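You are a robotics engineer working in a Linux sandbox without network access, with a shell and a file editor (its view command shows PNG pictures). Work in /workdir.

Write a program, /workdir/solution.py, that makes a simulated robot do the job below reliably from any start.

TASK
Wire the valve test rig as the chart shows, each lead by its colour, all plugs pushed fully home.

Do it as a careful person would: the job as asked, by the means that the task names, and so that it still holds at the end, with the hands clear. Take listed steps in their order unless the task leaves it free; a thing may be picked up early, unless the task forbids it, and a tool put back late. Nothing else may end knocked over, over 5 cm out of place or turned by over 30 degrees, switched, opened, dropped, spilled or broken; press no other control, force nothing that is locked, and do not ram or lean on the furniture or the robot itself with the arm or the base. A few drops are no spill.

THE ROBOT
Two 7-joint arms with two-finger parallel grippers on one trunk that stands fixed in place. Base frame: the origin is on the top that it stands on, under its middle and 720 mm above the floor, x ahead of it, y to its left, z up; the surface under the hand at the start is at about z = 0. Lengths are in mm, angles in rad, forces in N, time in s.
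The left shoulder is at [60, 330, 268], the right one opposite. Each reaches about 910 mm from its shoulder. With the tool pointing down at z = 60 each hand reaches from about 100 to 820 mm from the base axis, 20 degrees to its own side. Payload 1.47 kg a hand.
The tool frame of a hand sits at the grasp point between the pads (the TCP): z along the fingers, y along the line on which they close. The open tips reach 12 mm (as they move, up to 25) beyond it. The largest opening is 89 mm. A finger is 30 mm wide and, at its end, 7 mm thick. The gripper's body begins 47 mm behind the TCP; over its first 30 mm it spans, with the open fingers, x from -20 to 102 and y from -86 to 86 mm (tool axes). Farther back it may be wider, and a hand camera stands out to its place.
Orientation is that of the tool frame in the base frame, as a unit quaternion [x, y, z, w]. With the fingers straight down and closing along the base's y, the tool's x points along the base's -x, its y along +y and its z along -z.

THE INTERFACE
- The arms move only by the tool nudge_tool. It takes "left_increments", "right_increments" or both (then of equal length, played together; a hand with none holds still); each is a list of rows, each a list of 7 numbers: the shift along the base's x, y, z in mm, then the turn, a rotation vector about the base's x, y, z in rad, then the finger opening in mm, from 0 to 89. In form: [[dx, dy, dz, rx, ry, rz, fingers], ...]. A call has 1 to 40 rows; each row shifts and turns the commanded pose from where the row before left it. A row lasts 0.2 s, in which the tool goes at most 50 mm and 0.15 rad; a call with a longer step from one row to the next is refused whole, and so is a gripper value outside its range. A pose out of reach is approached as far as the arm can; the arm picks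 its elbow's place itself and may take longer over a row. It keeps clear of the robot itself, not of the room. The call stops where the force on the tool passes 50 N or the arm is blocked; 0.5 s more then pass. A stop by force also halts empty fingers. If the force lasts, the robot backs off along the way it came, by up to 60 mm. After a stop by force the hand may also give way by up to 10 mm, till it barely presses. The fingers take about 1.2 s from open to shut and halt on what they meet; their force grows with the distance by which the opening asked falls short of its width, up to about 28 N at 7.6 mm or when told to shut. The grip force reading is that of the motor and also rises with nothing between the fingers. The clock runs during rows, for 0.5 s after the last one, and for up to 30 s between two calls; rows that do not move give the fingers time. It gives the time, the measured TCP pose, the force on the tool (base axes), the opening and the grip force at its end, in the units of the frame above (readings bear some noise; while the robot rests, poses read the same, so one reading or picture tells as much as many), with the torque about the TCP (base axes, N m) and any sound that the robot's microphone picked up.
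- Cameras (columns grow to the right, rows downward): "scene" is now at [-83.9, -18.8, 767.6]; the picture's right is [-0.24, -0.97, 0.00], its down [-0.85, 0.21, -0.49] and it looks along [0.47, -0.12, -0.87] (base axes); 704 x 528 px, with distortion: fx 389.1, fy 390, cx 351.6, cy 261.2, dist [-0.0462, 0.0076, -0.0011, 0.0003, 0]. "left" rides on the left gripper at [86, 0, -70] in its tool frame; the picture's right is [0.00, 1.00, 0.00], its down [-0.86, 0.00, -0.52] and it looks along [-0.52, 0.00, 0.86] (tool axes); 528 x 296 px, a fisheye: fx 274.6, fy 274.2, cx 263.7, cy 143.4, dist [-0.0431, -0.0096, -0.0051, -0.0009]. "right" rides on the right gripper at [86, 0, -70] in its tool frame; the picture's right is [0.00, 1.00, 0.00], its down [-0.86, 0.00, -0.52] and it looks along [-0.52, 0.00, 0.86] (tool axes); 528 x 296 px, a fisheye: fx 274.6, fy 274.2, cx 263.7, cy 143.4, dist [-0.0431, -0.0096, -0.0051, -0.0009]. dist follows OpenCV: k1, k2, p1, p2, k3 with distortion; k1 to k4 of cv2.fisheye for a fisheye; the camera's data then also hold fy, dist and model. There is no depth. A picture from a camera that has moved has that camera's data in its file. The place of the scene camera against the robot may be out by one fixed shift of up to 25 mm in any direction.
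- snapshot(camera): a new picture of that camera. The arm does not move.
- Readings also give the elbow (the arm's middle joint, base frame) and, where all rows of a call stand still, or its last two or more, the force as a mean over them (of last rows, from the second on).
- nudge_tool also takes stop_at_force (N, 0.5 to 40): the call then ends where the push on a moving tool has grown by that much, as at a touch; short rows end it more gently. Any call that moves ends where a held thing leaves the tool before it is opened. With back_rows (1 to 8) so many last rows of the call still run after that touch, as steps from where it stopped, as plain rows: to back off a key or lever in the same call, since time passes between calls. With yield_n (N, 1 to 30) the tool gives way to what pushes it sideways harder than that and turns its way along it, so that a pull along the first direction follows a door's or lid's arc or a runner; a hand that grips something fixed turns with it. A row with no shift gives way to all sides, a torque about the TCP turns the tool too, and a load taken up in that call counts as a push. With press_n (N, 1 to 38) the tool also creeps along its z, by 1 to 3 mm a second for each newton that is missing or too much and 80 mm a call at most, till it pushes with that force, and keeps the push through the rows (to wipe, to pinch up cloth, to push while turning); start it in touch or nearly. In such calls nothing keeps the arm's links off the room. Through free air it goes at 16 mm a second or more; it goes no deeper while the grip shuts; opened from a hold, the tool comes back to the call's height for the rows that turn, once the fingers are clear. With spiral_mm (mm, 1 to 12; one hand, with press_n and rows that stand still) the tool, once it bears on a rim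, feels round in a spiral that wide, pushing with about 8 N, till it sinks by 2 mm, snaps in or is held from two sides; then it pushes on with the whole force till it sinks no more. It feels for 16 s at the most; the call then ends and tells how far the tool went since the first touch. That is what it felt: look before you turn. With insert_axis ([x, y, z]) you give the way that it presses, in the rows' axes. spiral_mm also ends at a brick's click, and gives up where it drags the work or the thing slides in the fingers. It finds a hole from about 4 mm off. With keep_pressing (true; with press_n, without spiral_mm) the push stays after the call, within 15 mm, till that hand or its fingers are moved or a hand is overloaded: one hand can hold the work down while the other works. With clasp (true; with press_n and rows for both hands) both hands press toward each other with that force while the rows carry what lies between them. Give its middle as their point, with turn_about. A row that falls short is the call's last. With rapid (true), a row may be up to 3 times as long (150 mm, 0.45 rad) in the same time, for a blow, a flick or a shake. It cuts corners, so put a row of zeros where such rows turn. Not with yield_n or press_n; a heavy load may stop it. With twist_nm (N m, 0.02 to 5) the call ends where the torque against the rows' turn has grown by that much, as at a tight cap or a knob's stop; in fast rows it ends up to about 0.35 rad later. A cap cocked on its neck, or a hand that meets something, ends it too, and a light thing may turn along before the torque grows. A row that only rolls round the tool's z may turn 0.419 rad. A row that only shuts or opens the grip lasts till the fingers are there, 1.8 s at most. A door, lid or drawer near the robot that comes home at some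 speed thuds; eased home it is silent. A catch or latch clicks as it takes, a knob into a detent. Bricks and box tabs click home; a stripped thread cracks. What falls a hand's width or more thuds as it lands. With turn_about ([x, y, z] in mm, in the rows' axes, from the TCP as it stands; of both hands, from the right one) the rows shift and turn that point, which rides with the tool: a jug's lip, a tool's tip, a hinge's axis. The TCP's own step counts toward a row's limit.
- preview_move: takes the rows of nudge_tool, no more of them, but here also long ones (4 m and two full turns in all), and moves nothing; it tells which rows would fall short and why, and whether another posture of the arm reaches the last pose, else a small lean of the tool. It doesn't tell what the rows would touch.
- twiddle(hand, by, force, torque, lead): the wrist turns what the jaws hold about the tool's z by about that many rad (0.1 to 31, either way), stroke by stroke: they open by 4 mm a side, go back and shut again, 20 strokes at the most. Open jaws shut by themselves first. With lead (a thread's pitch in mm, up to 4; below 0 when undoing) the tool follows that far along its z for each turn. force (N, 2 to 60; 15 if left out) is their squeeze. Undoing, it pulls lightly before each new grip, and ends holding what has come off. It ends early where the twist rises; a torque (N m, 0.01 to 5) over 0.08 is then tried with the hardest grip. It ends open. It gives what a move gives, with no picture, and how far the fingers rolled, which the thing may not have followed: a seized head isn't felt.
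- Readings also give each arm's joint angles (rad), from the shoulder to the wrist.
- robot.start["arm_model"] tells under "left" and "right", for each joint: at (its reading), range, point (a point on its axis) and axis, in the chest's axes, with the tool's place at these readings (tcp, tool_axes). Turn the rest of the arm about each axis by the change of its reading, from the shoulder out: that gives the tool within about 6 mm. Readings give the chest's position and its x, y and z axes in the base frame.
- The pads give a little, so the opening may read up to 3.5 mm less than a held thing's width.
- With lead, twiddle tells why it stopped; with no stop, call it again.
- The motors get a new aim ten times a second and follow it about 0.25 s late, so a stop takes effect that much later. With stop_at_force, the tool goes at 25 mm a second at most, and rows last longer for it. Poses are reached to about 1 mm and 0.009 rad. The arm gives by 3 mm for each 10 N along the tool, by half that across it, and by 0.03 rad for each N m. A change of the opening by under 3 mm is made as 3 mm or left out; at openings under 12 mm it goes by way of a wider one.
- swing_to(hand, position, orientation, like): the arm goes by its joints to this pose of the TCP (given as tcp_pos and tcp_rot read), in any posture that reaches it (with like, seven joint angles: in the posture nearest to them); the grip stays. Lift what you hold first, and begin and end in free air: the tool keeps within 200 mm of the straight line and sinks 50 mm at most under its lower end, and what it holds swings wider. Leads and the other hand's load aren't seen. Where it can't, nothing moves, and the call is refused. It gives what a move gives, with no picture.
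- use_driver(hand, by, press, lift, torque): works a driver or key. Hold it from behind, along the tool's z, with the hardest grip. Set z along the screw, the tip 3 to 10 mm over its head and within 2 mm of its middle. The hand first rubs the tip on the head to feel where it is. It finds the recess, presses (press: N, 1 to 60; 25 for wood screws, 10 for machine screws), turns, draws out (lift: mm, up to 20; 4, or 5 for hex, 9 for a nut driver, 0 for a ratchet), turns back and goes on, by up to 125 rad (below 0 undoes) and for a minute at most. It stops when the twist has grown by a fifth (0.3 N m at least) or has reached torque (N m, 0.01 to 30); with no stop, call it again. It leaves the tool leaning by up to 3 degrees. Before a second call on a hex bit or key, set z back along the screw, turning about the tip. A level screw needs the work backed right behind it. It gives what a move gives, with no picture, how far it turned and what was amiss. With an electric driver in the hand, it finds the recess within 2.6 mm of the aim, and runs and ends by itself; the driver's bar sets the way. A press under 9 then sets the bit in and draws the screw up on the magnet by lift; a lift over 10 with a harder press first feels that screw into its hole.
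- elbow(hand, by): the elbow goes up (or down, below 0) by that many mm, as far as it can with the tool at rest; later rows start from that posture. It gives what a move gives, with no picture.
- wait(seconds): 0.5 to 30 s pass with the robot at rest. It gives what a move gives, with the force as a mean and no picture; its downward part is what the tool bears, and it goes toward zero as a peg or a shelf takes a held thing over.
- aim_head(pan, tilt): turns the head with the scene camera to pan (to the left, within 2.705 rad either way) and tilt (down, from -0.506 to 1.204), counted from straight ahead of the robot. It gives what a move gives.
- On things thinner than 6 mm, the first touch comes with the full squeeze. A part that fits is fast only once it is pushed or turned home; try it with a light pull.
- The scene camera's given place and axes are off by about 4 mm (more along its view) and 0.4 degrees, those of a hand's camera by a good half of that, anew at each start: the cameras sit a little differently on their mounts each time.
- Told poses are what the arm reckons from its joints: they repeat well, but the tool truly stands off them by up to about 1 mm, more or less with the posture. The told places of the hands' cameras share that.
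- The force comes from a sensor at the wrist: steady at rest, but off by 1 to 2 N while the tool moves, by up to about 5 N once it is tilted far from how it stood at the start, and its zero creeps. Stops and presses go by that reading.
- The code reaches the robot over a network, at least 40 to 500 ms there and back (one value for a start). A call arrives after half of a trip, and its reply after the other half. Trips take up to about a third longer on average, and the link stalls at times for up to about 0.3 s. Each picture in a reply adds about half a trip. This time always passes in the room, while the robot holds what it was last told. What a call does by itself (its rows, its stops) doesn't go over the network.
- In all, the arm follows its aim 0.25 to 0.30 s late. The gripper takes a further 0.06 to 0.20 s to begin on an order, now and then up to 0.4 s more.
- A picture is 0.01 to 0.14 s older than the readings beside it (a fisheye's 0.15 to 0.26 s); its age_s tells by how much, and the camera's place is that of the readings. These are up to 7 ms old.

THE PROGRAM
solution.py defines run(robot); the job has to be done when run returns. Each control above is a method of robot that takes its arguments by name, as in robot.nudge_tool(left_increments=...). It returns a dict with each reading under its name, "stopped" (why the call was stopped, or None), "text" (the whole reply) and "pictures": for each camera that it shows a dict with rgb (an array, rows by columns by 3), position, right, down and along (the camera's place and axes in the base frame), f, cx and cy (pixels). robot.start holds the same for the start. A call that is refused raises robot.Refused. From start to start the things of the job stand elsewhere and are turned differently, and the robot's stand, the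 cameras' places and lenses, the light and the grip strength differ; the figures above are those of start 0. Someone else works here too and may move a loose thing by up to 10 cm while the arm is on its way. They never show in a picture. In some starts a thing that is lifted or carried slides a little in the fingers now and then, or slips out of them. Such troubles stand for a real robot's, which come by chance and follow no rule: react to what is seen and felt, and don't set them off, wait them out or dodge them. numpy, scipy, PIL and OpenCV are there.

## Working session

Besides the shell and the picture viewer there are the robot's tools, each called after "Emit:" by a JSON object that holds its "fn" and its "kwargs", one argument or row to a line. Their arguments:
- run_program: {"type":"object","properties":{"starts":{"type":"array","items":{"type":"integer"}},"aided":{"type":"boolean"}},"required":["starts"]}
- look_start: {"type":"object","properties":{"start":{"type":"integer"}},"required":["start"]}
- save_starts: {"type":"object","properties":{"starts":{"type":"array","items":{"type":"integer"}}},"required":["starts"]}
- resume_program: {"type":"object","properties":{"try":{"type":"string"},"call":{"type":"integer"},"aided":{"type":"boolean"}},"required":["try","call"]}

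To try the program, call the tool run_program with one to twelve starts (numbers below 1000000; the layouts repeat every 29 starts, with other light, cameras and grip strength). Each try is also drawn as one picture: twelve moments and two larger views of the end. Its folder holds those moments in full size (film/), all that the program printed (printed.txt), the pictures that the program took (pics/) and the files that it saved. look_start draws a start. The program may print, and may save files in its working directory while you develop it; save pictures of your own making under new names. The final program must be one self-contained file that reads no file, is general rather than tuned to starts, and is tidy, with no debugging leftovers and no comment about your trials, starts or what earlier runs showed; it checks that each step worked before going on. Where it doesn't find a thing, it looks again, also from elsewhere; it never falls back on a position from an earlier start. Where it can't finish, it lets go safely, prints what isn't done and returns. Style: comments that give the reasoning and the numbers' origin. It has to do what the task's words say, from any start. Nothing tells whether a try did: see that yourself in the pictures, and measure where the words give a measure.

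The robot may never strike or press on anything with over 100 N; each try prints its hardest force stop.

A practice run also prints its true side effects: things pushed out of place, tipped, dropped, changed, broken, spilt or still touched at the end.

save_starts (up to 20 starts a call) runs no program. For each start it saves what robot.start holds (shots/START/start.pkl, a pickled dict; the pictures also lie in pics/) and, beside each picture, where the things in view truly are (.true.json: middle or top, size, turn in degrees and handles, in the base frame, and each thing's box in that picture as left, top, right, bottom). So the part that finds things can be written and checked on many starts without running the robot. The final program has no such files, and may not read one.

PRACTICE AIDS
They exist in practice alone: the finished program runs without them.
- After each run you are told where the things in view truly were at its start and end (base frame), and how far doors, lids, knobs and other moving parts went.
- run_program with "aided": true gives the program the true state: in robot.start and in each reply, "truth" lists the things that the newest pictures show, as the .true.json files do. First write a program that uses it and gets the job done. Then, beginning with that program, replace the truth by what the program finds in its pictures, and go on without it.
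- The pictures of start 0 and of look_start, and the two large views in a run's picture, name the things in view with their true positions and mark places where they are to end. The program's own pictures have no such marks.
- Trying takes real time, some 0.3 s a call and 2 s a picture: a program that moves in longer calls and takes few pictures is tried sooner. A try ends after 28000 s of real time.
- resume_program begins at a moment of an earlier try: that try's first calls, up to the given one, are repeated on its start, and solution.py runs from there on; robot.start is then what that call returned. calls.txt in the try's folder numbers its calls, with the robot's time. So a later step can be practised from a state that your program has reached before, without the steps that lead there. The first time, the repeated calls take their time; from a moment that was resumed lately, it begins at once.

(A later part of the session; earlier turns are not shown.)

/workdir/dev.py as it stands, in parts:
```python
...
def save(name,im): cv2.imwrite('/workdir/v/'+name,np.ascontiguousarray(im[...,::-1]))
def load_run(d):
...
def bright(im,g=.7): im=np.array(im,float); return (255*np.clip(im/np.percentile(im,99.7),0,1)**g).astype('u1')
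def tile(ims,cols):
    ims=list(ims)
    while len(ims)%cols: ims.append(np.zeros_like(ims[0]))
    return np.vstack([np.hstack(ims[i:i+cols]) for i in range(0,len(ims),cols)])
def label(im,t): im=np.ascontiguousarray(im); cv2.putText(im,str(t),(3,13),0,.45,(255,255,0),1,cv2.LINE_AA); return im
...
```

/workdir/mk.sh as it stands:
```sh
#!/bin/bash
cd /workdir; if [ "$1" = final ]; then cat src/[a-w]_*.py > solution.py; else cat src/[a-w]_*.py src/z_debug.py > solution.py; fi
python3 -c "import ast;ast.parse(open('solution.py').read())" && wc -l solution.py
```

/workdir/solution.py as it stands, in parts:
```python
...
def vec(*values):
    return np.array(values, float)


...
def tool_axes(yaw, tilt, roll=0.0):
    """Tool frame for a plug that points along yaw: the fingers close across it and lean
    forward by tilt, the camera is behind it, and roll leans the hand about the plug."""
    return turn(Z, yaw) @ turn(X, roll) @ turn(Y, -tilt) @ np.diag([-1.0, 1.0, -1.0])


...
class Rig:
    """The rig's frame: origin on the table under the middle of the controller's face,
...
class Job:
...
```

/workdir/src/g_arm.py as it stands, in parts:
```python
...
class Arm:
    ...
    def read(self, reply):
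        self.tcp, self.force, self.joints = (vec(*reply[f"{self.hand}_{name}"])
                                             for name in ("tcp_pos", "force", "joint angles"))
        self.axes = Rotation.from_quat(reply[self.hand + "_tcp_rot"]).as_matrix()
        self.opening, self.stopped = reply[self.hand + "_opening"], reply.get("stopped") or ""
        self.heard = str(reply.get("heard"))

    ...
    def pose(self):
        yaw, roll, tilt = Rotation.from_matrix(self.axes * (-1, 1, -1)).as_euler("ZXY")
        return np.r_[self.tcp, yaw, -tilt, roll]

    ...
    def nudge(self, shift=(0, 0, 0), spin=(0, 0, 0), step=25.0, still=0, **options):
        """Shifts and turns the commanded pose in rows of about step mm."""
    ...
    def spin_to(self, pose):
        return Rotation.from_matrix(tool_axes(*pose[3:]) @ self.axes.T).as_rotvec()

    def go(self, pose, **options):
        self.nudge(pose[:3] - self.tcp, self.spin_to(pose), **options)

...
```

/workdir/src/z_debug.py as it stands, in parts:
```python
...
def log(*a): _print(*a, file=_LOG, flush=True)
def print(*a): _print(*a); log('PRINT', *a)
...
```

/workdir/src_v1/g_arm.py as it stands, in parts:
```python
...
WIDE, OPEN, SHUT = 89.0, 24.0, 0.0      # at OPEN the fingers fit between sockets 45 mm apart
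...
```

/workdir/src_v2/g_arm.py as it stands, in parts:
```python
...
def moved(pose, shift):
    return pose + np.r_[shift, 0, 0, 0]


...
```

```bash
cd /workdir && python3 ins.py runs/020_start* && grep -hE '^(DO|SURVEY|PRINT)' runs/020_start{9,16,22,1}/log.txt | cut -c1-200 && cat > t40.py <<'EOF'
exec(open('dev.py').read())
ims=[]
for s in sys.argv[1:]:
    rig,M,view=load_run('runs/'+s)
    for n,m in M.items():
        if m['who'].split('<')[0] in('tow',) or m['who']=='take<tow': ims.append(label(bright(cv2.resize(view(n).picture['rgb'],None,fx=.6,fy=.6,interpolation=cv2.INTER_AREA)),f"{s[4:]} {n} {m['who']}"))
save('a.png',tile(ims,5))
EOF
python3 t40.py 020_start{9,16,22,1}
```

```text
runs/020_start1
  39 connect right HEAT A            op 14.0  gap  63 probes 2 steps 12 Fmax 28 dyz -0.7 0.7 snap 
  92 tow left TRIGGER                op 3.2   gap  45  
  133 connect left TRIGGER           op 14.0  gap  64 probes 2 steps 12 Fmax 19 dyz -0.1 -1.1 snap 
  186 connect left DRIVE B           op 16.1  gap  61 probes 2 steps 20 Fmax 27 dyz -0.2 -1.4 snap LIGHT, DRIVE A, HEAT B, VALVE A HEAT, VALVE B HEAT
runs/020_start16
  40 tow left HEAT A                 op 3.6   gap  56  
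  80 connect right HEAT A            op 14.0  gap  66 probes 4 steps 12 Fmax 35 dyz -0.2 -0.3 NOSNAP the plug did not go into its socket
  189 tow left TRIGGER               op 3.2   gap  35  TRIGGER, DRIVE B, LIGHT, DRIVE A, HEAT B, VALVE A 
runs/020_start22
  39 tow left HEAT A                 op 3.6   gap  65  
  76 connect right HEAT A            op 13.6  gap  64 probes 2 steps 9 Fmax 18 dyz 0.3 0.3 snap 
  125 connect left TRIGGER           op 14.0  gap  65 probes 2 steps 14 Fmax 25 dyz -0.4 1.0 snap 
  182 connect left DRIVE B           op 16.0  gap  49 probes 2 steps 17 Fmax 17 dyz -0.6 0.3 snap LIGHT, DRIVE A, HEAT B, VALVE A HEAT, VALVE B HEAT
runs/020_start9
  49 tow right TRIGGER               op 3.2   gap  19  
  89 tow left HEAT A                 op 3.2   gap  20  
  131 connect left HEAT A            op 14.0  gap  19 probes 2 steps 8 Fmax 20 dyz 0.3 0.2 snap 
  190 connect right TRIGGER          op 14.0  gap  19 probes 2 steps 12 Fmax 25 dyz 0.8 0.5 snap DRIVE B, LIGHT, DRIVE A, HEAT B, VALVE A HEAT, VAL
SURVEY 44 HEATA:(-41,115,-97|0.92) TRIGGER:(-28,-62,91|0.76) DRIVEB:(-143,-90,96|0.82) LIGHT:(-125,44,-92|0.76) DRIVEA:(-199,86,-94|0.74) HEATB:(-230,-15,94|0.93) VAHEAT:(-3,467,83|0.94) VBHEAT:(-197,
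DO 49 tow right TRIGGER socket [374.   -0.5  40. ] aim [0. 0. 0.] [ -49.  -288.5   29.1  306.7   32.1    0. ] [-260.6 -168.7   29.1  219.5   32.1    0. ]
SURVEY 84 HEATA:(-41,115,-97|0.92) TRIGGER:(-59,-62,37|0.67) DRIVEB:(-143,-89,96|0.69) LIGHT:(-125,44,-92|0.77) DRIVEA:(-199,88,-89|0.70) HEATB:(-230,-15,94|0.93) VAHEAT:(-3,467,83|0.94) VBHEAT:(-198,
DO 89 tow left HEAT A socket [373.7 224.5  40. ] aim [0. 0. 0.] [-39.4 160.   29.1  40.   32.1   0. ] [-157.7  103.2   29.1   80.1   32.1    0. ]
SURVEY 126 HEATA:(-166,60,-102|0.88) TRIGGER:(-59,-62,36|0.69) DRIVEB:(-143,-89,96|0.69) LIGHT:(-126,45,-91|0.78) DRIVEA:(-199,87,-91|0.75) HEATB:(-230,-16,94|0.93) VAHEAT:(-36,388,66|0.96) VBHEAT:(-1
DO 131 connect left HEAT A socket [373.7 224.5  40. ] aim [0. 0. 0.] [-164.1   68.4   27.1 -102.1   10.     0. ]
SURVEY 185 TRIGGER:(-59,-62,38|0.68) DRIVEB:(-143,-89,96|0.74) LIGHT:(-126,44,-92|0.77) DRIVEA:(-200,84,-94|0.74) HEATB:(-230,-15,94|0.93) VAHEAT:(-48,368,54|0.94) VBHEAT:(-198,-369,-84|0.92) VADRIVE:
DO 190 connect right TRIGGER socket [374.   -0.5  40. ] aim [0. 0. 0.] [-66.6 -67.8  27.1  37.9  10.    0. ]
PRINT Not plugged in: DRIVE B, LIGHT, DRIVE A, HEAT B, VALVE A HEAT, VALVE B HEAT, VALVE A DRIVE, VALVE B DRIVE, LIGHT POWER, CAMERA TRIGGER
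SURVEY 35 HEATA:(-30,52,-89|0.95) TRIGGER:(-66,15,94|0.83) DRIVEB:(-107,-59,85|0.77) LIGHT:(-94,127,-91|0.82) DRIVEA:(-251,-39,-98|0.71) HEATB:(-163,-40,77|0.96) VAHEAT:(-37,408,90|0.97) VBHEAT:(-240,
DO 40 tow left HEAT A socket [374.2 -25.8  40. ] aim [0. 0. 0.] [-47.  279.7  29.1  50.1  32.1   0. ] [-258.7  192.9   29.1  145.1   32.1    0. ]
SURVEY 75 HEATA:(-62,79,-30|0.88) TRIGGER:(-66,15,94|0.84) DRIVEB:(-107,-58,86|0.78) LIGHT:(-126,132,-99|0.54) DRIVEA:(-253,-40,-96|0.76) HEATB:(-163,-40,78|0.96) VAHEAT:(-198,298,49|0.91) VBHEAT:(-24
DO 80 connect right HEAT A socket [374.2 -25.8  40. ] aim [0. 0. 0.] [-70.2  83.4  27.1 -30.   10.    0. ]
PRINT HEAT A: the plug did not go into its socket
SURVEY 130 HEATA:(-63,78,-29|0.88) TRIGGER:(-66,15,94|0.83) DRIVEB:(-106,-58,84|0.74) LIGHT:(-125,132,-97|0.63) DRIVEA:(-251,-39,-96|0.72) HEATB:(-163,-40,78|0.96) VAHEAT:(-196,298,59|0.90) VBHEAT:(-2
DO 135 connect right HEAT A socket [374.2 -25.8  40. ] aim [0. 0. 0.] [-70.7  82.6  27.1 -29.3  10.    0. ]
PRINT HEAT A: the plug did not go into its socket
SURVEY 184 TRIGGER:(-66,15,94|0.83) DRIVEB:(-107,-58,86|0.73) LIGHT:(-127,128,-99|0.73) DRIVEA:(-251,-38,-95|0.72) HEATB:(-163,-40,78|0.96) VAHEAT:(-195,297,59|0.93) VBHEAT:(-239,-384,-102|0.88) VADRI
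DO 189 tow left TRIGGER socket [ 374.8 -250.7   40. ] aim [0. 0. 0.] [-61.5 -30.2  29.1 292.5  32.1   0. ] [-84.6 -21.9  29.1 275.3  32.1   0. ]
PRINT Not plugged in: TRIGGER, DRIVE B, LIGHT, DRIVE A, HEAT B, VALVE A HEAT, VALVE B HEAT, VALVE A DRIVE, VALVE B DRIVE, LIGHT POWER, CAMERA TRIGGER, HEAT A
SURVEY 34 HEATA:(-30,27,-87|0.91) TRIGGER:(-83,21,89|0.82) DRIVEB:(-230,28,84|0.76) LIGHT:(-47,145,-98|0.78) DRIVEA:(-271,-9,-92|0.72) HEATB:(-229,-55,92|0.91) VAHEAT:(-55,379,94|0.95) VBHEAT:(-208,-4
DO 39 tow left HEAT A socket [423.5  74.9  40. ] aim [0. 0. 0.] [-35.3  91.   29.1  40.3  32.1   0. ] [-121.   129.5   29.1   91.9   32.1    0. ]
SURVEY 71 HEATA:(-109,62,-71|0.93) TRIGGER:(-101,19,102|0.79) DRIVEB:(-230,28,84|0.76) LIGHT:(-50,144,-90|0.66) DRIVEA:(-271,-10,-92|0.71) HEATB:(-230,-55,91|0.90) VAHEAT:(-56,378,99|0.96) VBHEAT:(-20
DO 76 connect right HEAT A socket [423.5  74.9  40. ] aim [0. 0. 0.] [-111.9   70.5   27.1  -70.7   10.     0. ]
SURVEY 120 TRIGGER:(-101,18,104|0.79) DRIVEB:(-230,30,83|0.76) LIGHT:(-56,143,-71|0.79) DRIVEA:(-271,-9,-92|0.71) HEATB:(-229,-55,92|0.89) VAHEAT:(-65,377,101|0.97) VBHEAT:(-209,-410,-87|0.88) VADRIVE
DO 125 connect left TRIGGER socket [ 422.5 -150.1   40. ] aim [0. 0. 0.] [-98.9   9.1  27.1 103.6  10.    0. ]
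SURVEY 177 DRIVEB:(-230,28,84|0.74) LIGHT:(-56,144,-71|0.76) DRIVEA:(-271,-9,-93|0.73) HEATB:(-229,-55,92|0.91) VAHEAT:(-65,377,101|0.97) VBHEAT:(-208,-409,-85|0.88) VADRIVE:(-243,341,87|0.88) VBDRIVE
DO 182 connect left DRIVE B socket [ 422.7 -105.1   40. ] aim [ 0.2 -0.1 -0. ] [-231.4   18.9   27.1   83.6   10.     0. ]
PRINT Not plugged in: LIGHT, DRIVE A, HEAT B, VALVE A HEAT, VALVE B HEAT, VALVE A DRIVE, VALVE B DRIVE, LIGHT POWER, CAMERA TRIGGER
SURVEY 34 HEATA:(-91,59,-93|0.91) TRIGGER:(-52,-121,97|0.81) DRIVEB:(-120,-100,91|0.92) LIGHT:(-144,75,-76|0.82) DRIVEA:(-339,-32,-106|0.81) HEATB:(-181,-31,78|0.95) VAHEAT:(-65,413,85|0.96) VBHEAT:(-
DO 39 connect right HEAT A socket [423.9  74.9  40. ] aim [0. 0. 0.] [-90.8  68.1  27.1 -92.9  10.    0. ]
SURVEY 87 TRIGGER:(-54,-121,97|0.80) DRIVEB:(-120,-100,92|0.89) LIGHT:(-144,75,-76|0.81) DRIVEA:(-340,-31,-106|0.81) HEATB:(-181,-31,78|0.95) VAHEAT:(-75,391,64|0.96) VBHEAT:(-248,-380,-102|0.87) VADR
DO 92 tow left TRIGGER socket [ 422.9 -150.1   40. ] aim [0. 0. 0.] [ -49.5 -165.5   29.1  305.9   32.1    0. ] [ -87.  -189.2   29.1  257.7   32.1    0. ]
SURVEY 128 TRIGGER:(-83,-143,84|0.82) DRIVEB:(-120,-99,92|0.88) LIGHT:(-143,74,-74|0.80) DRIVEA:(-339,-32,-106|0.83) HEATB:(-181,-31,78|0.93) VAHEAT:(-75,391,66|0.96) VBHEAT:(-248,-380,-102|0.86) VADR
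DO 133 connect left TRIGGER socket [ 422.9 -150.1   40. ] aim [0. 0. 0.] [ -83.9 -151.9   27.1   83.6   10.     0. ]
SURVEY 181 DRIVEB:(-120,-101,91|0.90) LIGHT:(-144,74,-74|0.80) DRIVEA:(-340,-32,-106|0.83) HEATB:(-181,-30,79|0.93) VAHEAT:(-75,391,66|0.96) VBHEAT:(-248,-380,-102|0.85) VADRIVE:(-237,309,75|0.85) VBD
DO 186 connect left DRIVE B socket [ 423.1 -105.1   40. ] aim [ 0.4 -0.2 -0.1] [-119.4 -109.8   27.1   91.4   10.     0. ]
PRINT Not plugged in: LIGHT, DRIVE A, HEAT B, VALVE A HEAT, VALVE B HEAT, VALVE A DRIVE, VALVE B DRIVE, LIGHT POWER, CAMERA TRIGGER
```

View /workdir/v/a.png

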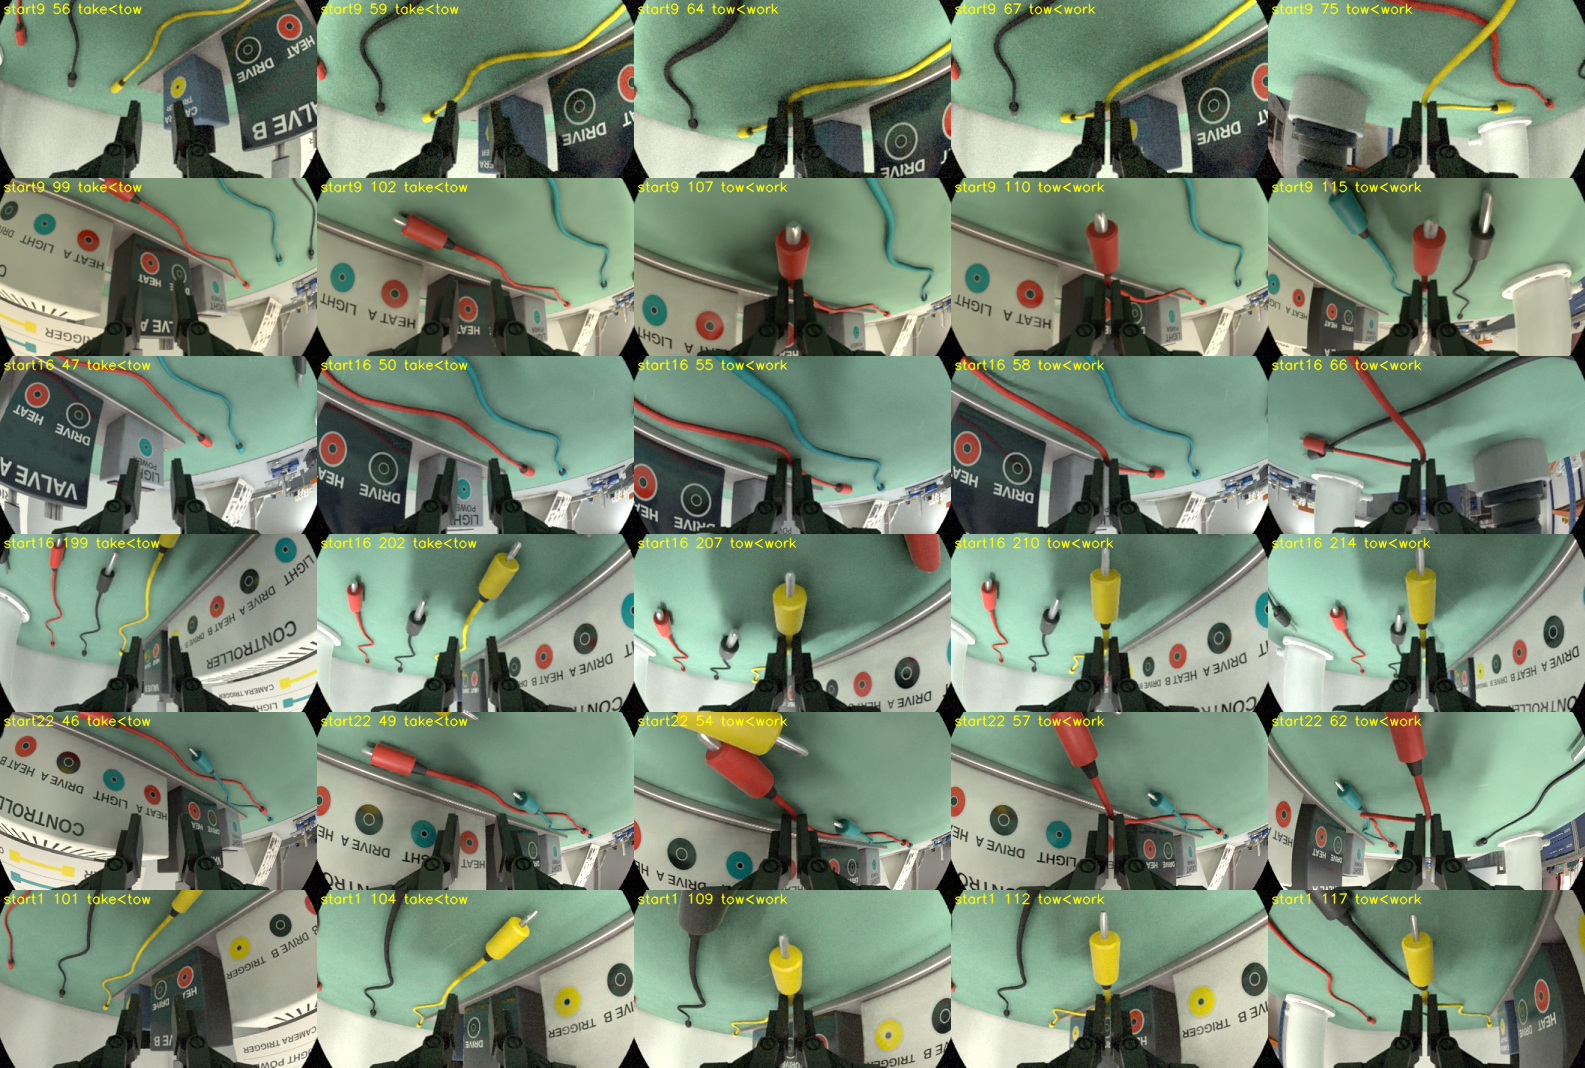

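```bash
cd /workdir && sed -i 's/| sed -E .s\/ t\[0-9\]+ \/ \/;/| sed -E '"'"'s\/ Q [-0-9.,]+\/\/; s\/ t[0-9]+ \/ \/;/' blk.sh && cat blk.sh && W=200 ./blk.sh 020_start16 80 'insert|push|take|touch|lift|let_go'; W=200 ./blk.sh 020_start16 135 'insert|push'; cat > t41.py <<'EOF'
exec(open('dev.py').read())
rig,M,view=load_run('runs/'+sys.argv[1]); ims=[]
for n in map(int,sys.argv[2:]): ims.append(label(bright(view(n).picture['rgb']),f"{n} {M[n]['who']}"))
save('a.png',tile(ims,3))
EOF
python3 t41.py 020_start16 $(./blk.sh 020_start16 80 ' snap (left|right)$' | cut -d' ' -f1 | head -4)
```

```text
#!/bin/bash
# blk.sh RUN N [pattern] : the log block of one action
awk "/^DO $2 /{f=1} /^SURVEY/{f=0} f" runs/$1/log.txt | grep -E "${3:-.}" | sed -E 's/ Q [-0-9.,]+//; s/ t[0-9]+ / /; s/\[ +/[/g; s/  +/ /g; s/stopped in row [0-9]+ \((left|right) hand\)/STOP/' | cut -c1-${W:-170}
81 approach<take r swing -> [395.6 -265.9 348.5] [-50.5 -2.8 1.7] F [0. 0.3 0.1] M [-4 0 0] op 24.4 gap 66 q4 2.08 q7 -1.90 
82 approach<take r swing -> [263.7 -54.5 189.6] [-30. -0.1 -10.2] F [-0.2 0.6 0.1] M [-7 -1 0] op 24.4 gap 133 q4 2.55 q7 -1.49 
83 approach<take r swing -> [284.1 -54.8 146. ] [-30. -0.1 -10. ] F [-0.1 0.2 0.1] M [-2 -1 0] op 24.4 gap 145 q4 2.59 q7 -1.50 
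84 approach<take r swing -> [303.6 -54.8 102. ] [-30. -0.1 -10. ] F [0. 0.2 0.3] M [-3 -1 0] op 24.4 gap 140 q4 2.60 q7 -1.50 
85 take<connect r nudge [0. 0. 0.] -> [303.8 -55.1 102.4] [-30. -0.1 -10. ] F [-0.1 0.2 0.2] M [-2 -1 0] op 24.4 gap 140 q4 2.60 q7 -1.50 
86 take<connect snap right
87 travel<take r swing -> [305.6 -55.2 51.9] [-32.8 0. -10.3] F [-0.3 0.1 0. ] M [-2 -4 -1] op 24.4 gap 121 q4 2.62 q7 -1.35 
88 take<connect r nudge [0. 0. 0.] -> [305.6 -55.3 52.2] [-32.7 0.1 -10.2] F [-0.3 0.1 0. ] M [-1 -3 0] op 24.4 gap 121 q4 2.62 q7 -1.35 
89 take<connect snap right
90 take<connect r nudge stop [0.1 -0.5 -7.1] -> [305.7 -56. 45.3] [-34.4 -0.2 -9.9] F [-0.2 -0.1 0. ] M [2 -2 1] op 24.4 gap 116 q4 2.62 q7 -1.32 
91 touch_down<take r nudge stop [0. 0.2 -22.2] -> [305. -55.8 27.4] [-34.4 -0.2 -9.9] F [-0.2 -0.4 0.8] M [1 -1 1] op 24.4 gap 106 q4 2.61 q7 -1.27 STOP: the force on the tool changed by as much as wa
92 take<connect r nudge [0. 0. 0.] -> [305. -55.8 27.4] [-34.4 -0.2 -9.9] F [-0.3 0.4 0.1] M [-2 -6 0] op 14.0 gap 106 q4 2.61 q7 -1.27 
95 lift<connect r nudge stop [0. 0. 25.] -> [305.2 -56.2 51.8] [-34.4 -0.2 -9.9] F [-0.3 0.2 0.1] M [-2 -4 0] op 14.0 gap 120 q4 2.62 q7 -1.34 
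100 insert<connect r nudge [0.4 -0.5 -34.7] -> [324.8 -26.6 59.9] [-0. 0. -10.1] F [-0.2 0. -0.1] M [0 -3 1] op 14.0 gap 115 q4 2.58 q7 -1.95 
101 insert<connect r nudge stop [9.7 0.7 0.5] -> [335.2 -25.4 61. ] [0.5 0.1 -10.1] F [-0.1 0. -0.2] M [1 -2 1] op 14.0 gap 109 q4 2.55 q7 -1.98 
102 insert<connect r nudge [0. 0. 0.] -> [334.8 -25.6 60.8] [0.6 -0.1 -10.1] F [-0.2 0.1 -0.1] M [-1 -3 1] op 14.0 gap 110 q4 2.56 q7 -1.98 
103 insert<connect snap right
104 insert<connect r nudge [2.2 -0.3 -0.4] -> [336.9 -26.4 60.7] [0.1 -0. -9.6] F [-0.3 -0.3 -0.3] M [4 -6 0] op 14.0 gap 107 q4 2.55 q7 -2.00 
105 push<insert r nudge [5. 0. 0.] -> [341.9 -26.3 60.6] [0.1 -0. -10.1] F [0.1 -0.3 0. ] M [4 1 1] op 14.0 gap 105 q4 2.54 q7 -1.99 
106 push<insert r nudge [2.7 0. 0.1] -> [344.4 -25.7 61.4] [0.2 0.1 -10.1] F [-2.6 0.7 2.3] M [2 -4 2] op 14.0 gap 104 q4 2.53 q7 -1.99 
107 push<insert r nudge [2.7 0.3 0.8] -> [345.2 -26. 61.5] [0.2 -0. -10. ] F [-5.5 -0.2 2.4] M [-2 -2 -1] op 14.0 gap 103 q4 2.53 q7 -2.00 
108 push<insert r nudge [2.7 0. 0.8] -> [345.5 -26. 61.7] [0.2 -0.2 -9.8] F [-10. -0.2 2.6] M [-1 9 -1] op 14.0 gap 102 q4 2.52 q7 -2.01 
109 push<insert r nudge [2.7 0. 0.9] -> [346. -25.5 61.6] [0.4 -0.3 -9.5] F [-14.2 -0.9 4.1] M [0 13 -2] op 14.0 gap 101 q4 2.52 q7 -2.02 
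110 push<insert r nudge [2.7 -0.2 1.3] -> [346.5 -25.5 61.6] [0.6 -0.3 -9.5] F [-18. 0.1 1.8] M [2 20 1] op 14.0 gap 101 q4 2.52 q7 -2.02 
111 push<insert r nudge [2.7 0.1 0.6] -> [347.5 -25.5 61.4] [0.2 0.2 -9.5] F [-21. -0.4 3.2] M [3 23 -1] op 14.0 gap 101 q4 2.52 q7 -2.03 
112 push<insert r nudge [2.7 -0. 1.1] -> [347.6 -25.5 61.4] [0.5 -0.5 -9.5] F [-25.2 0.3 1.3] M [4 34 4] op 14.0 gap 100 q4 2.52 q7 -2.02 
113 push<insert r nudge [2.7 0.2 0.5] -> [348.7 -25.7 60.9] [0.3 -0. -9.5] F [-26.4 0.7 -0.1] M [0 35 2] op 14.0 gap 100 q4 2.52 q7 -2.03 
114 push<insert r nudge [2.7 0.3 0.1] -> [349.9 -25.5 60.8] [0.3 -0.3 -9.9] F [-29.8 0.6 0.6] M [-1 40 0] op 14.0 gap 99 q4 2.52 q7 -2.01 
115 push<insert r nudge [2.7 0.3 0.3] -> [350. -25.5 60.8] [0.3 -0.5 -9.8] F [-34.6 -1.9 4.2] M [-2 39 -5] op 14.0 gap 99 q4 2.51 q7 -2.01 
116 push<insert r nudge [-18.9 -0.4 -6.3] -> [350. -25.6 60.7] [0.2 -0. -9.8] F [-1.1 0. -0.1] M [2 -9 -3] op 14.0 gap 100 q4 2.52 q7 -2.01 
117 insert<connect r nudge [-24.5 -0.3 -0.3] -> [325.4 -25.7 61. ] [0.3 -0. -9.8] F [-0.1 0. 0. ] M [0 -3 1] op 14.0 gap 115 q4 2.57 q7 -1.97 
118 insert<connect r nudge [0. 0. 35.] -> [325.1 -25.4 95.7] [0.3 -0. -9.8] F [-0.4 0.1 -0.1] M [0 -7 0] op 14.0 gap 133 q4 2.56 q7 -2.05 
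119 let_go<work r swing -> [273.5 -26.6 95. ] [0.3 -0. -9.8] F [0.1 -0.3 -0.2] M [4 0 1] op 14.0 gap 133 q4 2.66 q7 -1.96 
120 let_go<work r swing -> [273.8 -40.7 98.5] [-14.8 -0.5 -9.8] F [-0.1 0. 0. ] M [1 -3 0] op 14.0 gap 136 q4 2.66 q7 -1.69 
121 let_go<work r swing -> [305. -55.7 102.5] [-34.5 -0.1 -9.9] F [-0.5 0.2 -0.1] M [0 -10 0] op 14.0 gap 138 q4 2.59 q7 -1.44 
122 let_go<work r swing -> [304.7 -56.2 52. ] [-34.2 -0. -10.1] F [-0.1 -0.3 -0.2] M [4 -2 1] op 14.0 gap 121 q4 2.62 q7 -1.33 
123 touch_down<let_go r nudge stop [0. 0. -28.9] -> [304.9 -56.3 27.5] [-34.3 -0. -10.1] F [-0.1 -0.1 0.5] M [-3 -4 0] op 14.0 gap 107 q4 2.62 q7 -1.25 STOP: the force on the tool changed by as much a
124 let_go<work r nudge [0. 0. 0.] -> [304.9 -56.4 27.4] [-34.3 -0. -10.1] F [-0.2 0.4 0.2] M [-4 -2 0] op 23.6 gap 107 q4 2.62 q7 -1.25 
125 let_go<work r nudge [0. 0. 25.] -> [304.5 -56.1 52.4] [-34.3 0.1 -10.1] F [-0.1 0.3 0.1] M [-3 -2 1] op 23.6 gap 122 q4 2.62 q7 -1.33 
126 park<let_go r swing -> [304.4 -55.5 103.3] [-34.3 0.1 -10.1] F [-0.2 0.2 0.1] M [-2 -3 1] op 23.6 gap 138 q4 2.59 q7 -1.44 
127 park<let_go r swing -> [284.3 -56. 146.7] [-34.3 0.1 -10.1] F [-0.2 0.2 0. ] M [-1 -3 0] op 23.6 gap 135 q4 2.58 q7 -1.50 
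128 park<let_go r swing -> [264.3 -56.3 190.6] [-34.2 0.2 -10.1] F [0. 0.2 0.2] M [-1 1 0] op 23.6 gap 127 q4 2.55 q7 -1.51 
129 park<let_go r swing -> [390.2 -257.5 358.1] [-51.3 -1.4 2. ] F [-0.3 -0.1 0.1] M [3 -5 1] op 23.6 gap 80 q4 2.08 q7 -1.91 
130 park<let_go r swing -> [279.3 -533.5 450.1] [-68.9 -0. 20.2] F [0. -0.5 0.1] M [6 1 -1] op 23.6 gap 66 q4 1.61 q7 -2.29 
155 insert<connect r nudge [2.1 0.2 -34.3] -> [326.7 -25.6 60.6] [0.3 -0. -10.2] F [-0.1 0.1 0. ] M [-2 -1 -1] op 14.0 gap 114 q4 2.57 q7 -1.94 
156 insert<connect r nudge stop [8.7 -0.3 0.2] -> [335.2 -26.3 61.2] [0.3 -0. -9.8] F [-0.5 0. -0.2] M [1 -7 0] op 14.0 gap 108 q4 2.55 q7 -1.97 
157 insert<connect r nudge [0. 0. 0.] -> [335.2 -26.3 61.1] [0.3 -0. -9.8] F [-0.2 -0.1 0.1] M [1 -3 0] op 14.0 gap 108 q4 2.55 q7 -1.97 
158 insert<connect snap right
159 insert<connect r nudge [2.7 0.4 -0.3] -> [338.3 -25.5 60.9] [0.3 -0. -9.8] F [-0.2 0.1 -0.2] M [-2 -3 -1] op 14.0 gap 106 q4 2.54 q7 -1.97 
160 push<insert r nudge [5. 0. 0.] -> [342.8 -25.2 60.9] [-0.1 0. -10.2] F [-0.4 0. 0. ] M [0 -6 -1] op 14.0 gap 104 q4 2.53 q7 -1.95 
161 push<insert r nudge [2.7 -0. 0.1] -> [345.3 -25.7 62.5] [0.2 -0. -10.1] F [-3.1 -1.6 4.8] M [-6 -18 -8] op 14.0 gap 104 q4 2.53 q7 -1.97 
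162 push<insert r nudge [2.7 -0.5 1.5] -> [345.5 -25.8 62.7] [0.6 -0. -9.6] F [-7.4 -0.8 3.2] M [-2 -1 -3] op 14.0 gap 103 q4 2.52 q7 -1.99 
163 push<insert r nudge [2.7 -0.3 1. ] -> [345.5 -25.8 62.7] [0.3 -0.1 -9.8] F [-12.4 1.2 2.5] M [1 13 1] op 14.0 gap 103 q4 2.52 q7 -1.99 
164 push<insert r nudge [2.7 0.3 0.8] -> [345.7 -25.7 62.8] [0.4 -0.3 -9.5] F [-15.7 -0.5 3. ] M [-1 19 -2] op 14.0 gap 103 q4 2.52 q7 -1.99 
165 push<insert r nudge [2.7 -0.2 1. ] -> [346.3 -25.5 62.7] [0.1 -0.4 -9.6] F [-21. -1.1 4.9] M [-2 22 -3] op 14.0 gap 102 q4 2.52 q7 -1.98 
166 push<insert r nudge [2.7 -0.3 1.5] -> [346.5 -25.9 62.8] [0.6 -0. -9.5] F [-23.9 1.2 2.3] M [0 35 0] op 14.0 gap 102 q4 2.52 q7 -2.00 
167 push<insert r nudge [2.7 0.4 0.8] -> [347.1 -25.8 62.7] [0.3 -0.1 -9.4] F [-27.2 -0.6 2.6] M [-1 40 0] op 14.0 gap 102 q4 2.52 q7 -2.00 
168 push<insert r nudge [2.7 -0.2 0.8] -> [347.2 -25.8 62.6] [0.3 -0. -9.6] F [-32.6 -0.6 2.8] M [-4 45 -3] op 14.0 gap 102 q4 2.52 q7 -2.00 
169 push<insert r nudge [2.7 -0.2 0.9] -> [347.6 -26. 62.7] [0.6 0.1 -9.4] F [-34.7 1.3 1.6] M [0 52 0] op 14.0 gap 102 q4 2.52 q7 -2.01 
170 push<insert r nudge [-20. 0.4 -6.6] -> [347.4 -25.8 62.4] [0.1 0.1 -10. ] F [-1.2 0.7 -0.9] M [1 -9 7] op 14.0 gap 103 q4 2.52 q7 -1.98 
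171 insert<connect r nudge [-21. -0.1 -1.6] -> [325.9 -26. 60.8] [0. 0.1 -9.9] F [-0.2 -0.2 -0.1] M [3 -4 0] op 14.0 gap 115 q4 2.57 q7 -1.94 
172 insert<connect r nudge [0. 0. 35.] -> [326.5 -26.1 96.5] [0. 0.1 -9.9] F [-0.5 0.1 -0.1] M [-1 -8 -1] op 14.0 gap 131 q4 2.56 q7 -2.06 
```

View /workdir/v/a.png

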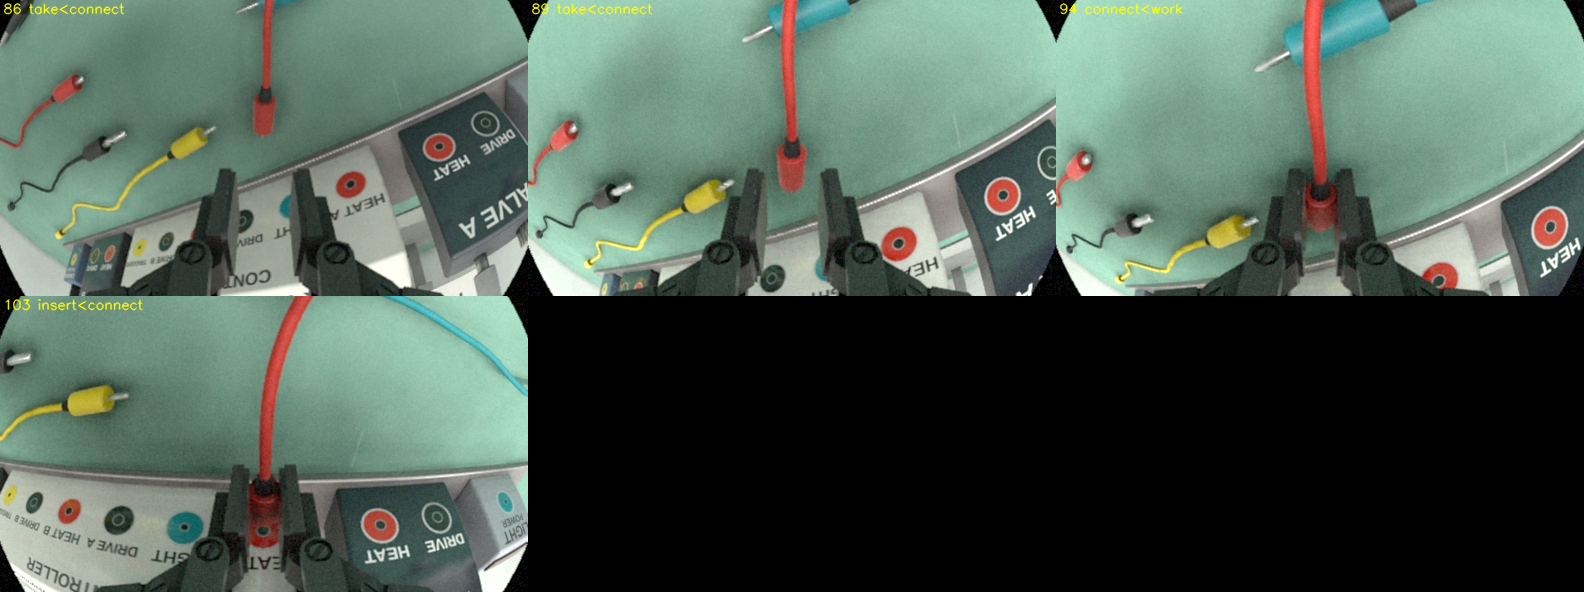

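```bash
cd /workdir && cat > t42.py <<'EOF'
import sys,re,numpy as np
np.set_printoptions(precision=0,suppress=True,linewidth=220)
g=lambda l,k:np.array(re.search(k+r' \[([^\]]*)\]',l).group(1).split(),float)
for d in sys.argv[1:]:
    blocks=[]
    for l in open(d+'/log.txt'):
        if l.startswith('DO'): blocks.append([l])
        elif blocks: blocks[-1].append(l)
    for b in blocks:
        idx=[i for i,l in enumerate(b) if ' push<' in l]
        if not idx: continue
        s=g(b[0],'socket'); free=[l for l in b[:idx[0]] if '->' in l][-3:]; F0=np.mean([g(l,'F') for l in free],0); M0=np.mean([g(l,'M') for l in free],0)/100
        zt=g(b[idx[0]-1],'->')[2]; out=[]
        for i in idx[-11:-1]:
            l=b[i]; F=g(l,'F')-F0; r=np.r_[s[0]-g(l,'->')[0],0,40-zt]; c=g(l,'M')/100-M0-np.cross(r,F)/1000
            if F[0]<-6: out.append('%2.0f:%+3.0f/%+3.0f%s'%(-F[0],100*c[1],100*c[2],'*' if 'snap' in l else ' '))
        print(d[9:],''.join(w[0] for w in b[0].split(' socket')[0].split()[3:]).ljust(4),*out)
EOF
python3 t42.py runs/018_start* runs/020_start*
```

```text
start0 rHA   6: -2/ +2   9: -7/ +1  12: -1/ +1  15: +1/ -1  12: +2/ -0* 15: -4/ +3  21:-13/ -0 
start0 lT    7: -2/ +2  10: -2/ +1  12: -2/ +2  15: -2/ +2  13: +1/ +0* 16: -1/ -3  19: +3/ -9 
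start0 lDB   7: -0/ +2   9: -2/ +2  12: -1/ +3  14: -3/ +3  17: -4/ +2  20: -6/ +5  22: -5/ +3  15: -0/ -5  16: +2/ -3*
start0 rDA   8: -4/ -4  12:-10/ -2  17: -5/ -1  20: -6/ -1  24: -5/ -1  17: +6/ +2  16: +4/ -2  18: +3/ -1* 24: +1/ -3  27: -0/ -5 
start0 lHB   6: -1/ -0  10: -3/ +0  11: +2/ +1  14: +0/ +2  17: +2/ +1  15: -1/ +1* 19: -0/ -3  20: -1/ -6 
start0 lVAH  8: -2/ -0  11: -2/ +1  15: -3/ +2  18: -0/ +1  17: -3/ -1* 19: -9/ +0  24:-14/ +1 
start0 lVAD  9: -4/ -1  12: -6/ -1  12: -7/ -1  12: -6/ +0  11: -2/ -2  15: +6/ -7*
start0 rVBD  8: -6/ +1  14:-10/ +0  16:-10/ +2  13: +5/ +3  16: +6/ +2  16: +2/ -1  15: +6/ +2* 21:+14/ +4  28:+10/ -3 
start0 lLP   6: -1/ +0   9: -3/ +0   8: +0/ -1  13: -5/ +1  16: -3/ +2  19: -3/ +2  15: -0/ +1* 21:-13/ +5  25: +5/ +2 
start0 rCT  11: -1/ -1  16: -2/ -2  12: +7/ -2* 16: +9/ +0  24: +7/ +4 
start16 lDB  12: -2/ +2  14: +0/ +3  17: +0/ +4  19: +1/ +4  22: -1/ +2  24: -2/ +2  27: +3/ +4  18:+14/ +0* 23: +6/ -5  27: +4/ -8 
start16 rL    7: +1/ -1   7: -1/ -0   9: -3/ -1   9: -1/ -2* 12: -3/ -3  18: -9/ -0 
start16 rDA   7: +4/ +2  13: -3/ -1  16: -2/ +1  21: -4/ +2  25: -7/ +2  17: +3/ -2  17: +0/ -0  19: -1/ -6* 24:-10/-11  30:-11/-10 
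start16 lHB   7: -3/ -1   8: -3/ -3  11: -1/ -1  13: -3/ +1  15: -5/ -0  13: -5/ -1* 17: -9/ -2  21:-14/ +2 
start16 lVAH  6: -4/ +2   7: +2/ -1   8: -5/ -0   8: +3/ -1* 19: -1/ -5  22: -9/ +8 
start16 lVAD  8: +1/ -2  12: -1/ -3  16: +0/ -2  21: -1/ -2  23: +1/ -4  17: +3/ -4  17: +4/ -1  18:+12/ -3* 25: +5/ -7  29: +7/ -6 
start16 lLP   8: -1/ +1  12: -2/ +1  14: +1/ +1  12: +5/ +1* 17:+12/ +9  22: -4/ +6 
start4 rHA   9: -0/ -2  10: +3/ -0  13: -4/ -0  17: -0/ -1  18: -1/ -2  16: +2/ +2* 21: -1/ -0  23: -1/ -1 
start4 lT    7: -7/ +2   9: -7/ +1  12: -9/ +4  15: -3/ +4  15: +2/ +3  16: +1/ +3* 19: +5/ +6  22: +5/ +2 
start4 rL    6: +8/ -3   9: +0/ -2   8: +1/ -3* 11: +0/ -4  14: -2/ -4 
start4 lHB   7: -6/ +3   9: -4/ +2   8: -7/ +1* 10: -7/ +3  15:-15/ +1 
start4 lVAH  6: -2/ -1  10: -2/ -0  11: -5/ -0  11:-11/ +1* 16:-18/ +3  21: -9/ +4 
start4 rVBD  6:-11/ -1   8: -5/ +2  13: -7/ +2  16: -7/ +2  19: -4/ +1  16: -1/ +4  16: -3/ +4  17: -7/ +2* 19: +6/ -3  24: +5/ -2 
start4 lLP   6: -0/ -3   9: -4/ -3  14: -1/ -2  18: -9/ -1  19: -4/ -1  18:-10/ -2* 25:-13/ +0  26:-23/ +2 
start9 rHA   7: -6/ -2   8: -4/ -0   8: -2/ -2* 12: -1/ -1  14: +6/ -2 
start9 lDB   7: +0/ +2   9: +6/ +0  12: +8/ -1  17: +2/ -1  21: -2/ +2  14: +4/ -2  14: -1/ -2* 18: -2/ -1  22: -7/ -5 
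start9 rL    9: -1/ -4  10: -0/ -3  11: -0/ -0  14: -2/ -2  14: -8/ -2* 17:-10/ -3  20:-15/ -6 
start9 rDA  15:+10/ +3  18: +9/ -5  21:+11/ -2  24:+14/ -2  26:+13/ -3  28:+15/-10  19:+21/-11  22:+20/ -0* 27: -2/ -8  29: -4/ -9 
start9 lHB   9: -2/ -1  10: +0/ +1  10: +4/ +1* 14: +1/ -5  19: -3/ -6 
start9 lVAH  8: -4/ -1   9: -1/ -1  12: +2/ +0  16: -1/ +1  14: -4/ -0* 20: +2/ -0  24: +2/ +4 
start9 rVBH  7: +2/ +1  10: +3/ +0  10: +2/ +1  11: -9/ +1* 16: -6/ +0  23:-15/ -7 
start9 rVBD 11: -3/ -4  15: -9/ -0  17: -6/ +0  16: -8/ -1  16: -8/ +2  16: -2/ -1  22:-15/ -6* 26:-14/-27  35:-20/-26 
start9 rCT   6: -3/ +2  10: -6/ -0  14: -3/ -2  11: -4/ +1  12: +0/ -2* 20: +5/ -8  25: -0/ -3 
start1 rHA   7: +2/ +1  10: -1/ +3  13: -4/ +1  16: +3/ +2  19: +1/ -1  21: -1/ +1  18: +2/ +1* 24: +7/ +4  28: -8/ -5 
start1 lT    6: -2/ +1   9: -0/ -1  12: +3/ +1  14: +1/ +1  13: +2/ -2* 15: +5/ +1  19: +5/ +4 
start1 lDB  10:+21/ -1  15:+18/ +3  18:+21/ -1  20:+18/ +5  22:+23/ +4  25:+15/ +2  18:+33/ +3  20:+21/ +4* 22:+11/ -4  27:+18/+16 
start16 rHA  10: +0/ -1  14: -0/ -0  18: -8/ -0  21: -7/ -1  25:-10/ +2  26:-15/ -1  30:-16/ -2  34:-18/ -1 
start16 rHA   7: -2/ -0  12: -0/ -2  15: -0/ -0  21: -3/ +0  24: -3/ -3  27: -5/ +2  32:-10/ -1  34:-11/ -3 
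start22 rHA   8: -4/ -1   9: -4/ -0   9: +2/ -0* 12: +2/ +0  18: +1/ +2 
start22 lT    8: -1/ +1   7:-10/ -3  10: -6/ -2  13: -3/ +1  17: -3/ +2  19: -7/ +2  21: -7/ -0  19: -8/ +0* 23: +2/ -3  25: -5/ +3 
start22 lDB   7: -4/ +3  10: +1/ +6  12: -2/ +4  11: -5/ +3  10: +5/ -0  10: +2/ +2* 13: -6/ +0  17:-14/ +7 
start9 lHA   7: +3/ -4   8: +0/ -6   8: -1/ -5* 14: -3/ -7  19: -5/ -6 
start9 rT    7: -3/ +1   9: -7/ -1  13: -9/ -0  17:-12/ -1  20:-10/ -1  17: -7/ -0* 21:-15/ -1  25:-11/ +1 
```

```bash
cd /workdir && python3 - <<'EOF'
s=open('/workdir/src/g_arm.py').read()
s=s.replace('''        self.tcp, self.force, self.joints = (vec(*reply[f"{self.hand}_{name}"])
                                             for name in ("tcp_pos", "force", "joint angles"))
''','''        self.tcp, self.force, self.moment, self.joints = (
            vec(*reply[f"{self.hand}_{name}"]) for name in ("tcp_pos", "force", "moment", "joint angles"))
''')
open('/workdir/src/g_arm.py','w').write(s)
EOF
cat > old/x_exp5.py <<'EOF'

np.set_printoptions(precision=2,suppress=True,linewidth=200)
def run(robot):
    job=Job(robot); job.rig=Rig(374.5,-138.3); arm=job.arms[1]; arm.grip=SHUT; inward=X; pin=10
    seat=np.r_[arm.tcp+16*X,0,np.radians(10),0]; seat[1:3]=SEATYZ
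    arm.go(moved(seat,-13.5*X),still=4)
    rest,rm=arm.force,arm.moment; mouth=vec(374.2,-25.8,40); nose=(mouth-seat[:3])@tool_axes(*seat[3:])
    aim,spun=arm.tcp.copy(),np.zeros(3); goal=seat.copy(); since=-1; wig=list(WIG)
    for count in range(30):
        F=arm.force-rest; push=-F@inward; front=arm.tcp+arm.axes@nose; depth=pin+(front-mouth)@inward
        couple=(arm.moment-rm-np.cross(front+(pin-depth)*inward-arm.tcp,F)/1000)[1]
        print(count,'depth %.1f push %.0f Fz %.1f couple %.2f tilt %.1f goal %.1f'%(depth,push,F[2],couple,np.degrees(arm.pose[4]),np.degrees(goal[4])),arm.heard[:10]*(arm.heard!='None'))
        since+=since>=0 or (count>0 and 'snap' in arm.heard)
        if since==2 or push>LIM or depth>pin+4: break
        give=-GAIN*np.sign(couple)*max(abs(couple)-0.03,0)*(depth>1.7 and since<0); fwd=2.7 if count else 5.0
        if push>27 and since<0 and wig: give=np.radians(wig.pop(0)); fwd=0.5
        shift=fwd*inward+0.3*(F+push*inward)+np.cross(-give*Y,arm.tcp-mouth); spin=0.6*arm.spin_to(goal)-give*Y; goal[4]+=give
        aim,spun=aim+shift,spun+spin; arm.nudge(shift,spin,still=2)
    arm.nudge(arm.tcp-aim,-spun-(goal[4]-seat[4])*Y,still=2); print(arm.tcp,arm.force,arm.moment)
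EOF
./mk.sh final; cat old/x_exp5.py >> solution.py; echo "SEATYZ=(-25.6,60.8);WIG=[];GAIN=0.4;LIM=38" >> solution.py; grep -n . runs/020_start16/calls.txt | sed -n '100,106p;157,160p' | cut -c1-150
```

```text
1406 solution.py
100:100 140.1 s nudge_tool
101:101 141.8 s nudge_tool
102:102 142.8 s nudge_tool
103:103 143.1 s snapshot
104:104 144.6 s nudge_tool
105:105 146.0 s nudge_tool
106:106 147.4 s nudge_tool
157:157 223.8 s nudge_tool
158:158 224.0 s snapshot
159:159 225.5 s nudge_tool
160:160 226.9 s nudge_tool
```

Emit:
{"fn": "resume_program", "kwargs": {
  "try": "020_start16",
  "call": 157
}}

```text
start 16: the program ran to its end; ended at 245 s after 15 calls; force stops 0; side effects: rig heat a lead a is still touched; picture: runs/021_start16/film.png
truly, at the start (base frame, mm): black lead middle [252.0, -381.0, 3.0]; black plug middle [268.0, -193.0, 8.0], turned 5.0 degrees; black plug middle [234.0, -568.0, 8.0], turned 37.0 degrees; black lead middle [147.0, 1.0, 3.0]; black plug middle [121.0, -185.0, 8.0], turned 156.0 degrees; black plug middle [172.0, 188.0, 8.0], turned 164.0 degrees; red lead middle [342.0, 92.0, 3.0]; red plug middle [343.0, -86.0, 7.0], turned 175.0 degrees; red plug middle [337.0, 271.0, 7.0], turned 166.0 degrees; red lead middle [174.0, -351.0, 3.0]; red plug middle [210.0, -177.0, 7.0], turned 43.0 degrees; red plug middle [136.0, -525.0, 7.0], turned 29.0 degrees; teal lead middle [289.0, 167.0, 3.0]; teal plug middle [280.0, -13.0, 7.0], turned 15.0 degrees; teal plug middle [296.0, 347.0, 7.0], turned 172.0 degrees; yellow lead middle [324.0, -300.0, 3.0]
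truly, at the end (base frame, mm): black lead middle [252.0, -381.0, 3.0]; black plug middle [268.0, -193.0, 8.0], turned 5.0 degrees; black lead middle [146.0, 1.0, 3.0]; black plug middle [121.0, -185.0, 8.0], turned 83.0 degrees; black plug middle [166.0, 189.0, 8.0], turned 170.0 degrees; red lead middle [207.0, 30.0, 20.0]; red plug middle [357.0, -25.0, 42.0], turned 37.0 degrees; red plug middle [178.0, 160.0, 7.0], turned -31.0 degrees; red lead middle [174.0, -351.0, 3.0]; red plug middle [210.0, -177.0, 7.0], turned 43.0 degrees; teal lead middle [275.0, 167.0, 10.0]; teal plug middle [247.0, -13.0, 7.0], turned 173.0 degrees; teal plug middle [289.0, 348.0, 8.0], turned -4.0 degrees; yellow lead middle [324.0, -300.0, 3.0]; yellow plug middle [307.0, -120.0, 7.0], turned 15.0 degrees; yellow plug middle [340.0, -479.0, 7.0], turned 31.0 degrees
0 depth -4.0 push 0 Fz 0.0 couple 0.00 tilt 9.8 goal 10.0 
1 depth 1.7 push -0 Fz 0.1 couple 0.03 tilt 10.2 goal 10.0 
2 depth 2.3 push 4 Fz 2.2 couple 0.07 tilt 10.0 goal 10.0 
3 depth 4.5 push 6 Fz 4.3 couple -0.03 tilt 8.9 goal 9.1 
4 depth 4.7 push 11 Fz 5.0 couple -0.03 tilt 8.8 goal 9.1 
5 depth 4.7 push 15 Fz 2.3 couple -0.02 tilt 8.6 goal 9.1 
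6 depth 4.7 push 19 Fz 3.8 couple -0.02 tilt 8.7 goal 9.1 
7 depth 4.8 push 24 Fz 5.1 couple 0.01 tilt 8.7 goal 9.1 
8 depth 4.9 push 28 Fz 2.4 couple 0.04 tilt 8.6 goal 9.1 
9 depth 5.6 push 30 Fz 1.5 couple -0.06 tilt 8.5 goal 8.9 
10 depth 6.3 push 35 Fz 3.5 couple -0.08 tilt 9.2 goal 9.6 
11 depth 7.5 push 36 Fz 1.8 couple -0.07 tilt 10.6 goal 10.8 
12 depth 12.5 push 33 Fz 1.9 couple 0.04 tilt 11.6 goal 11.8 
13 depth 12.4 push 38 Fz 1.8 couple -0.01 tilt 11.3 goal 11.6 
[353.2 -25.6  62.6] [-1.3  0.  -0.1] [ 0.01 -0.11  0.01]
```

```bash
cd /workdir && ./mk.sh final; cat old/x_exp5.py >> solution.py; echo "SEATYZ=(-25.6,60.8);WIG=[2,2,2,2,2];GAIN=0.0;LIM=38" >> solution.py; sed -i 's/if push>27 and/if push>22 and/' solution.py
```

```text
1406 solution.py
```

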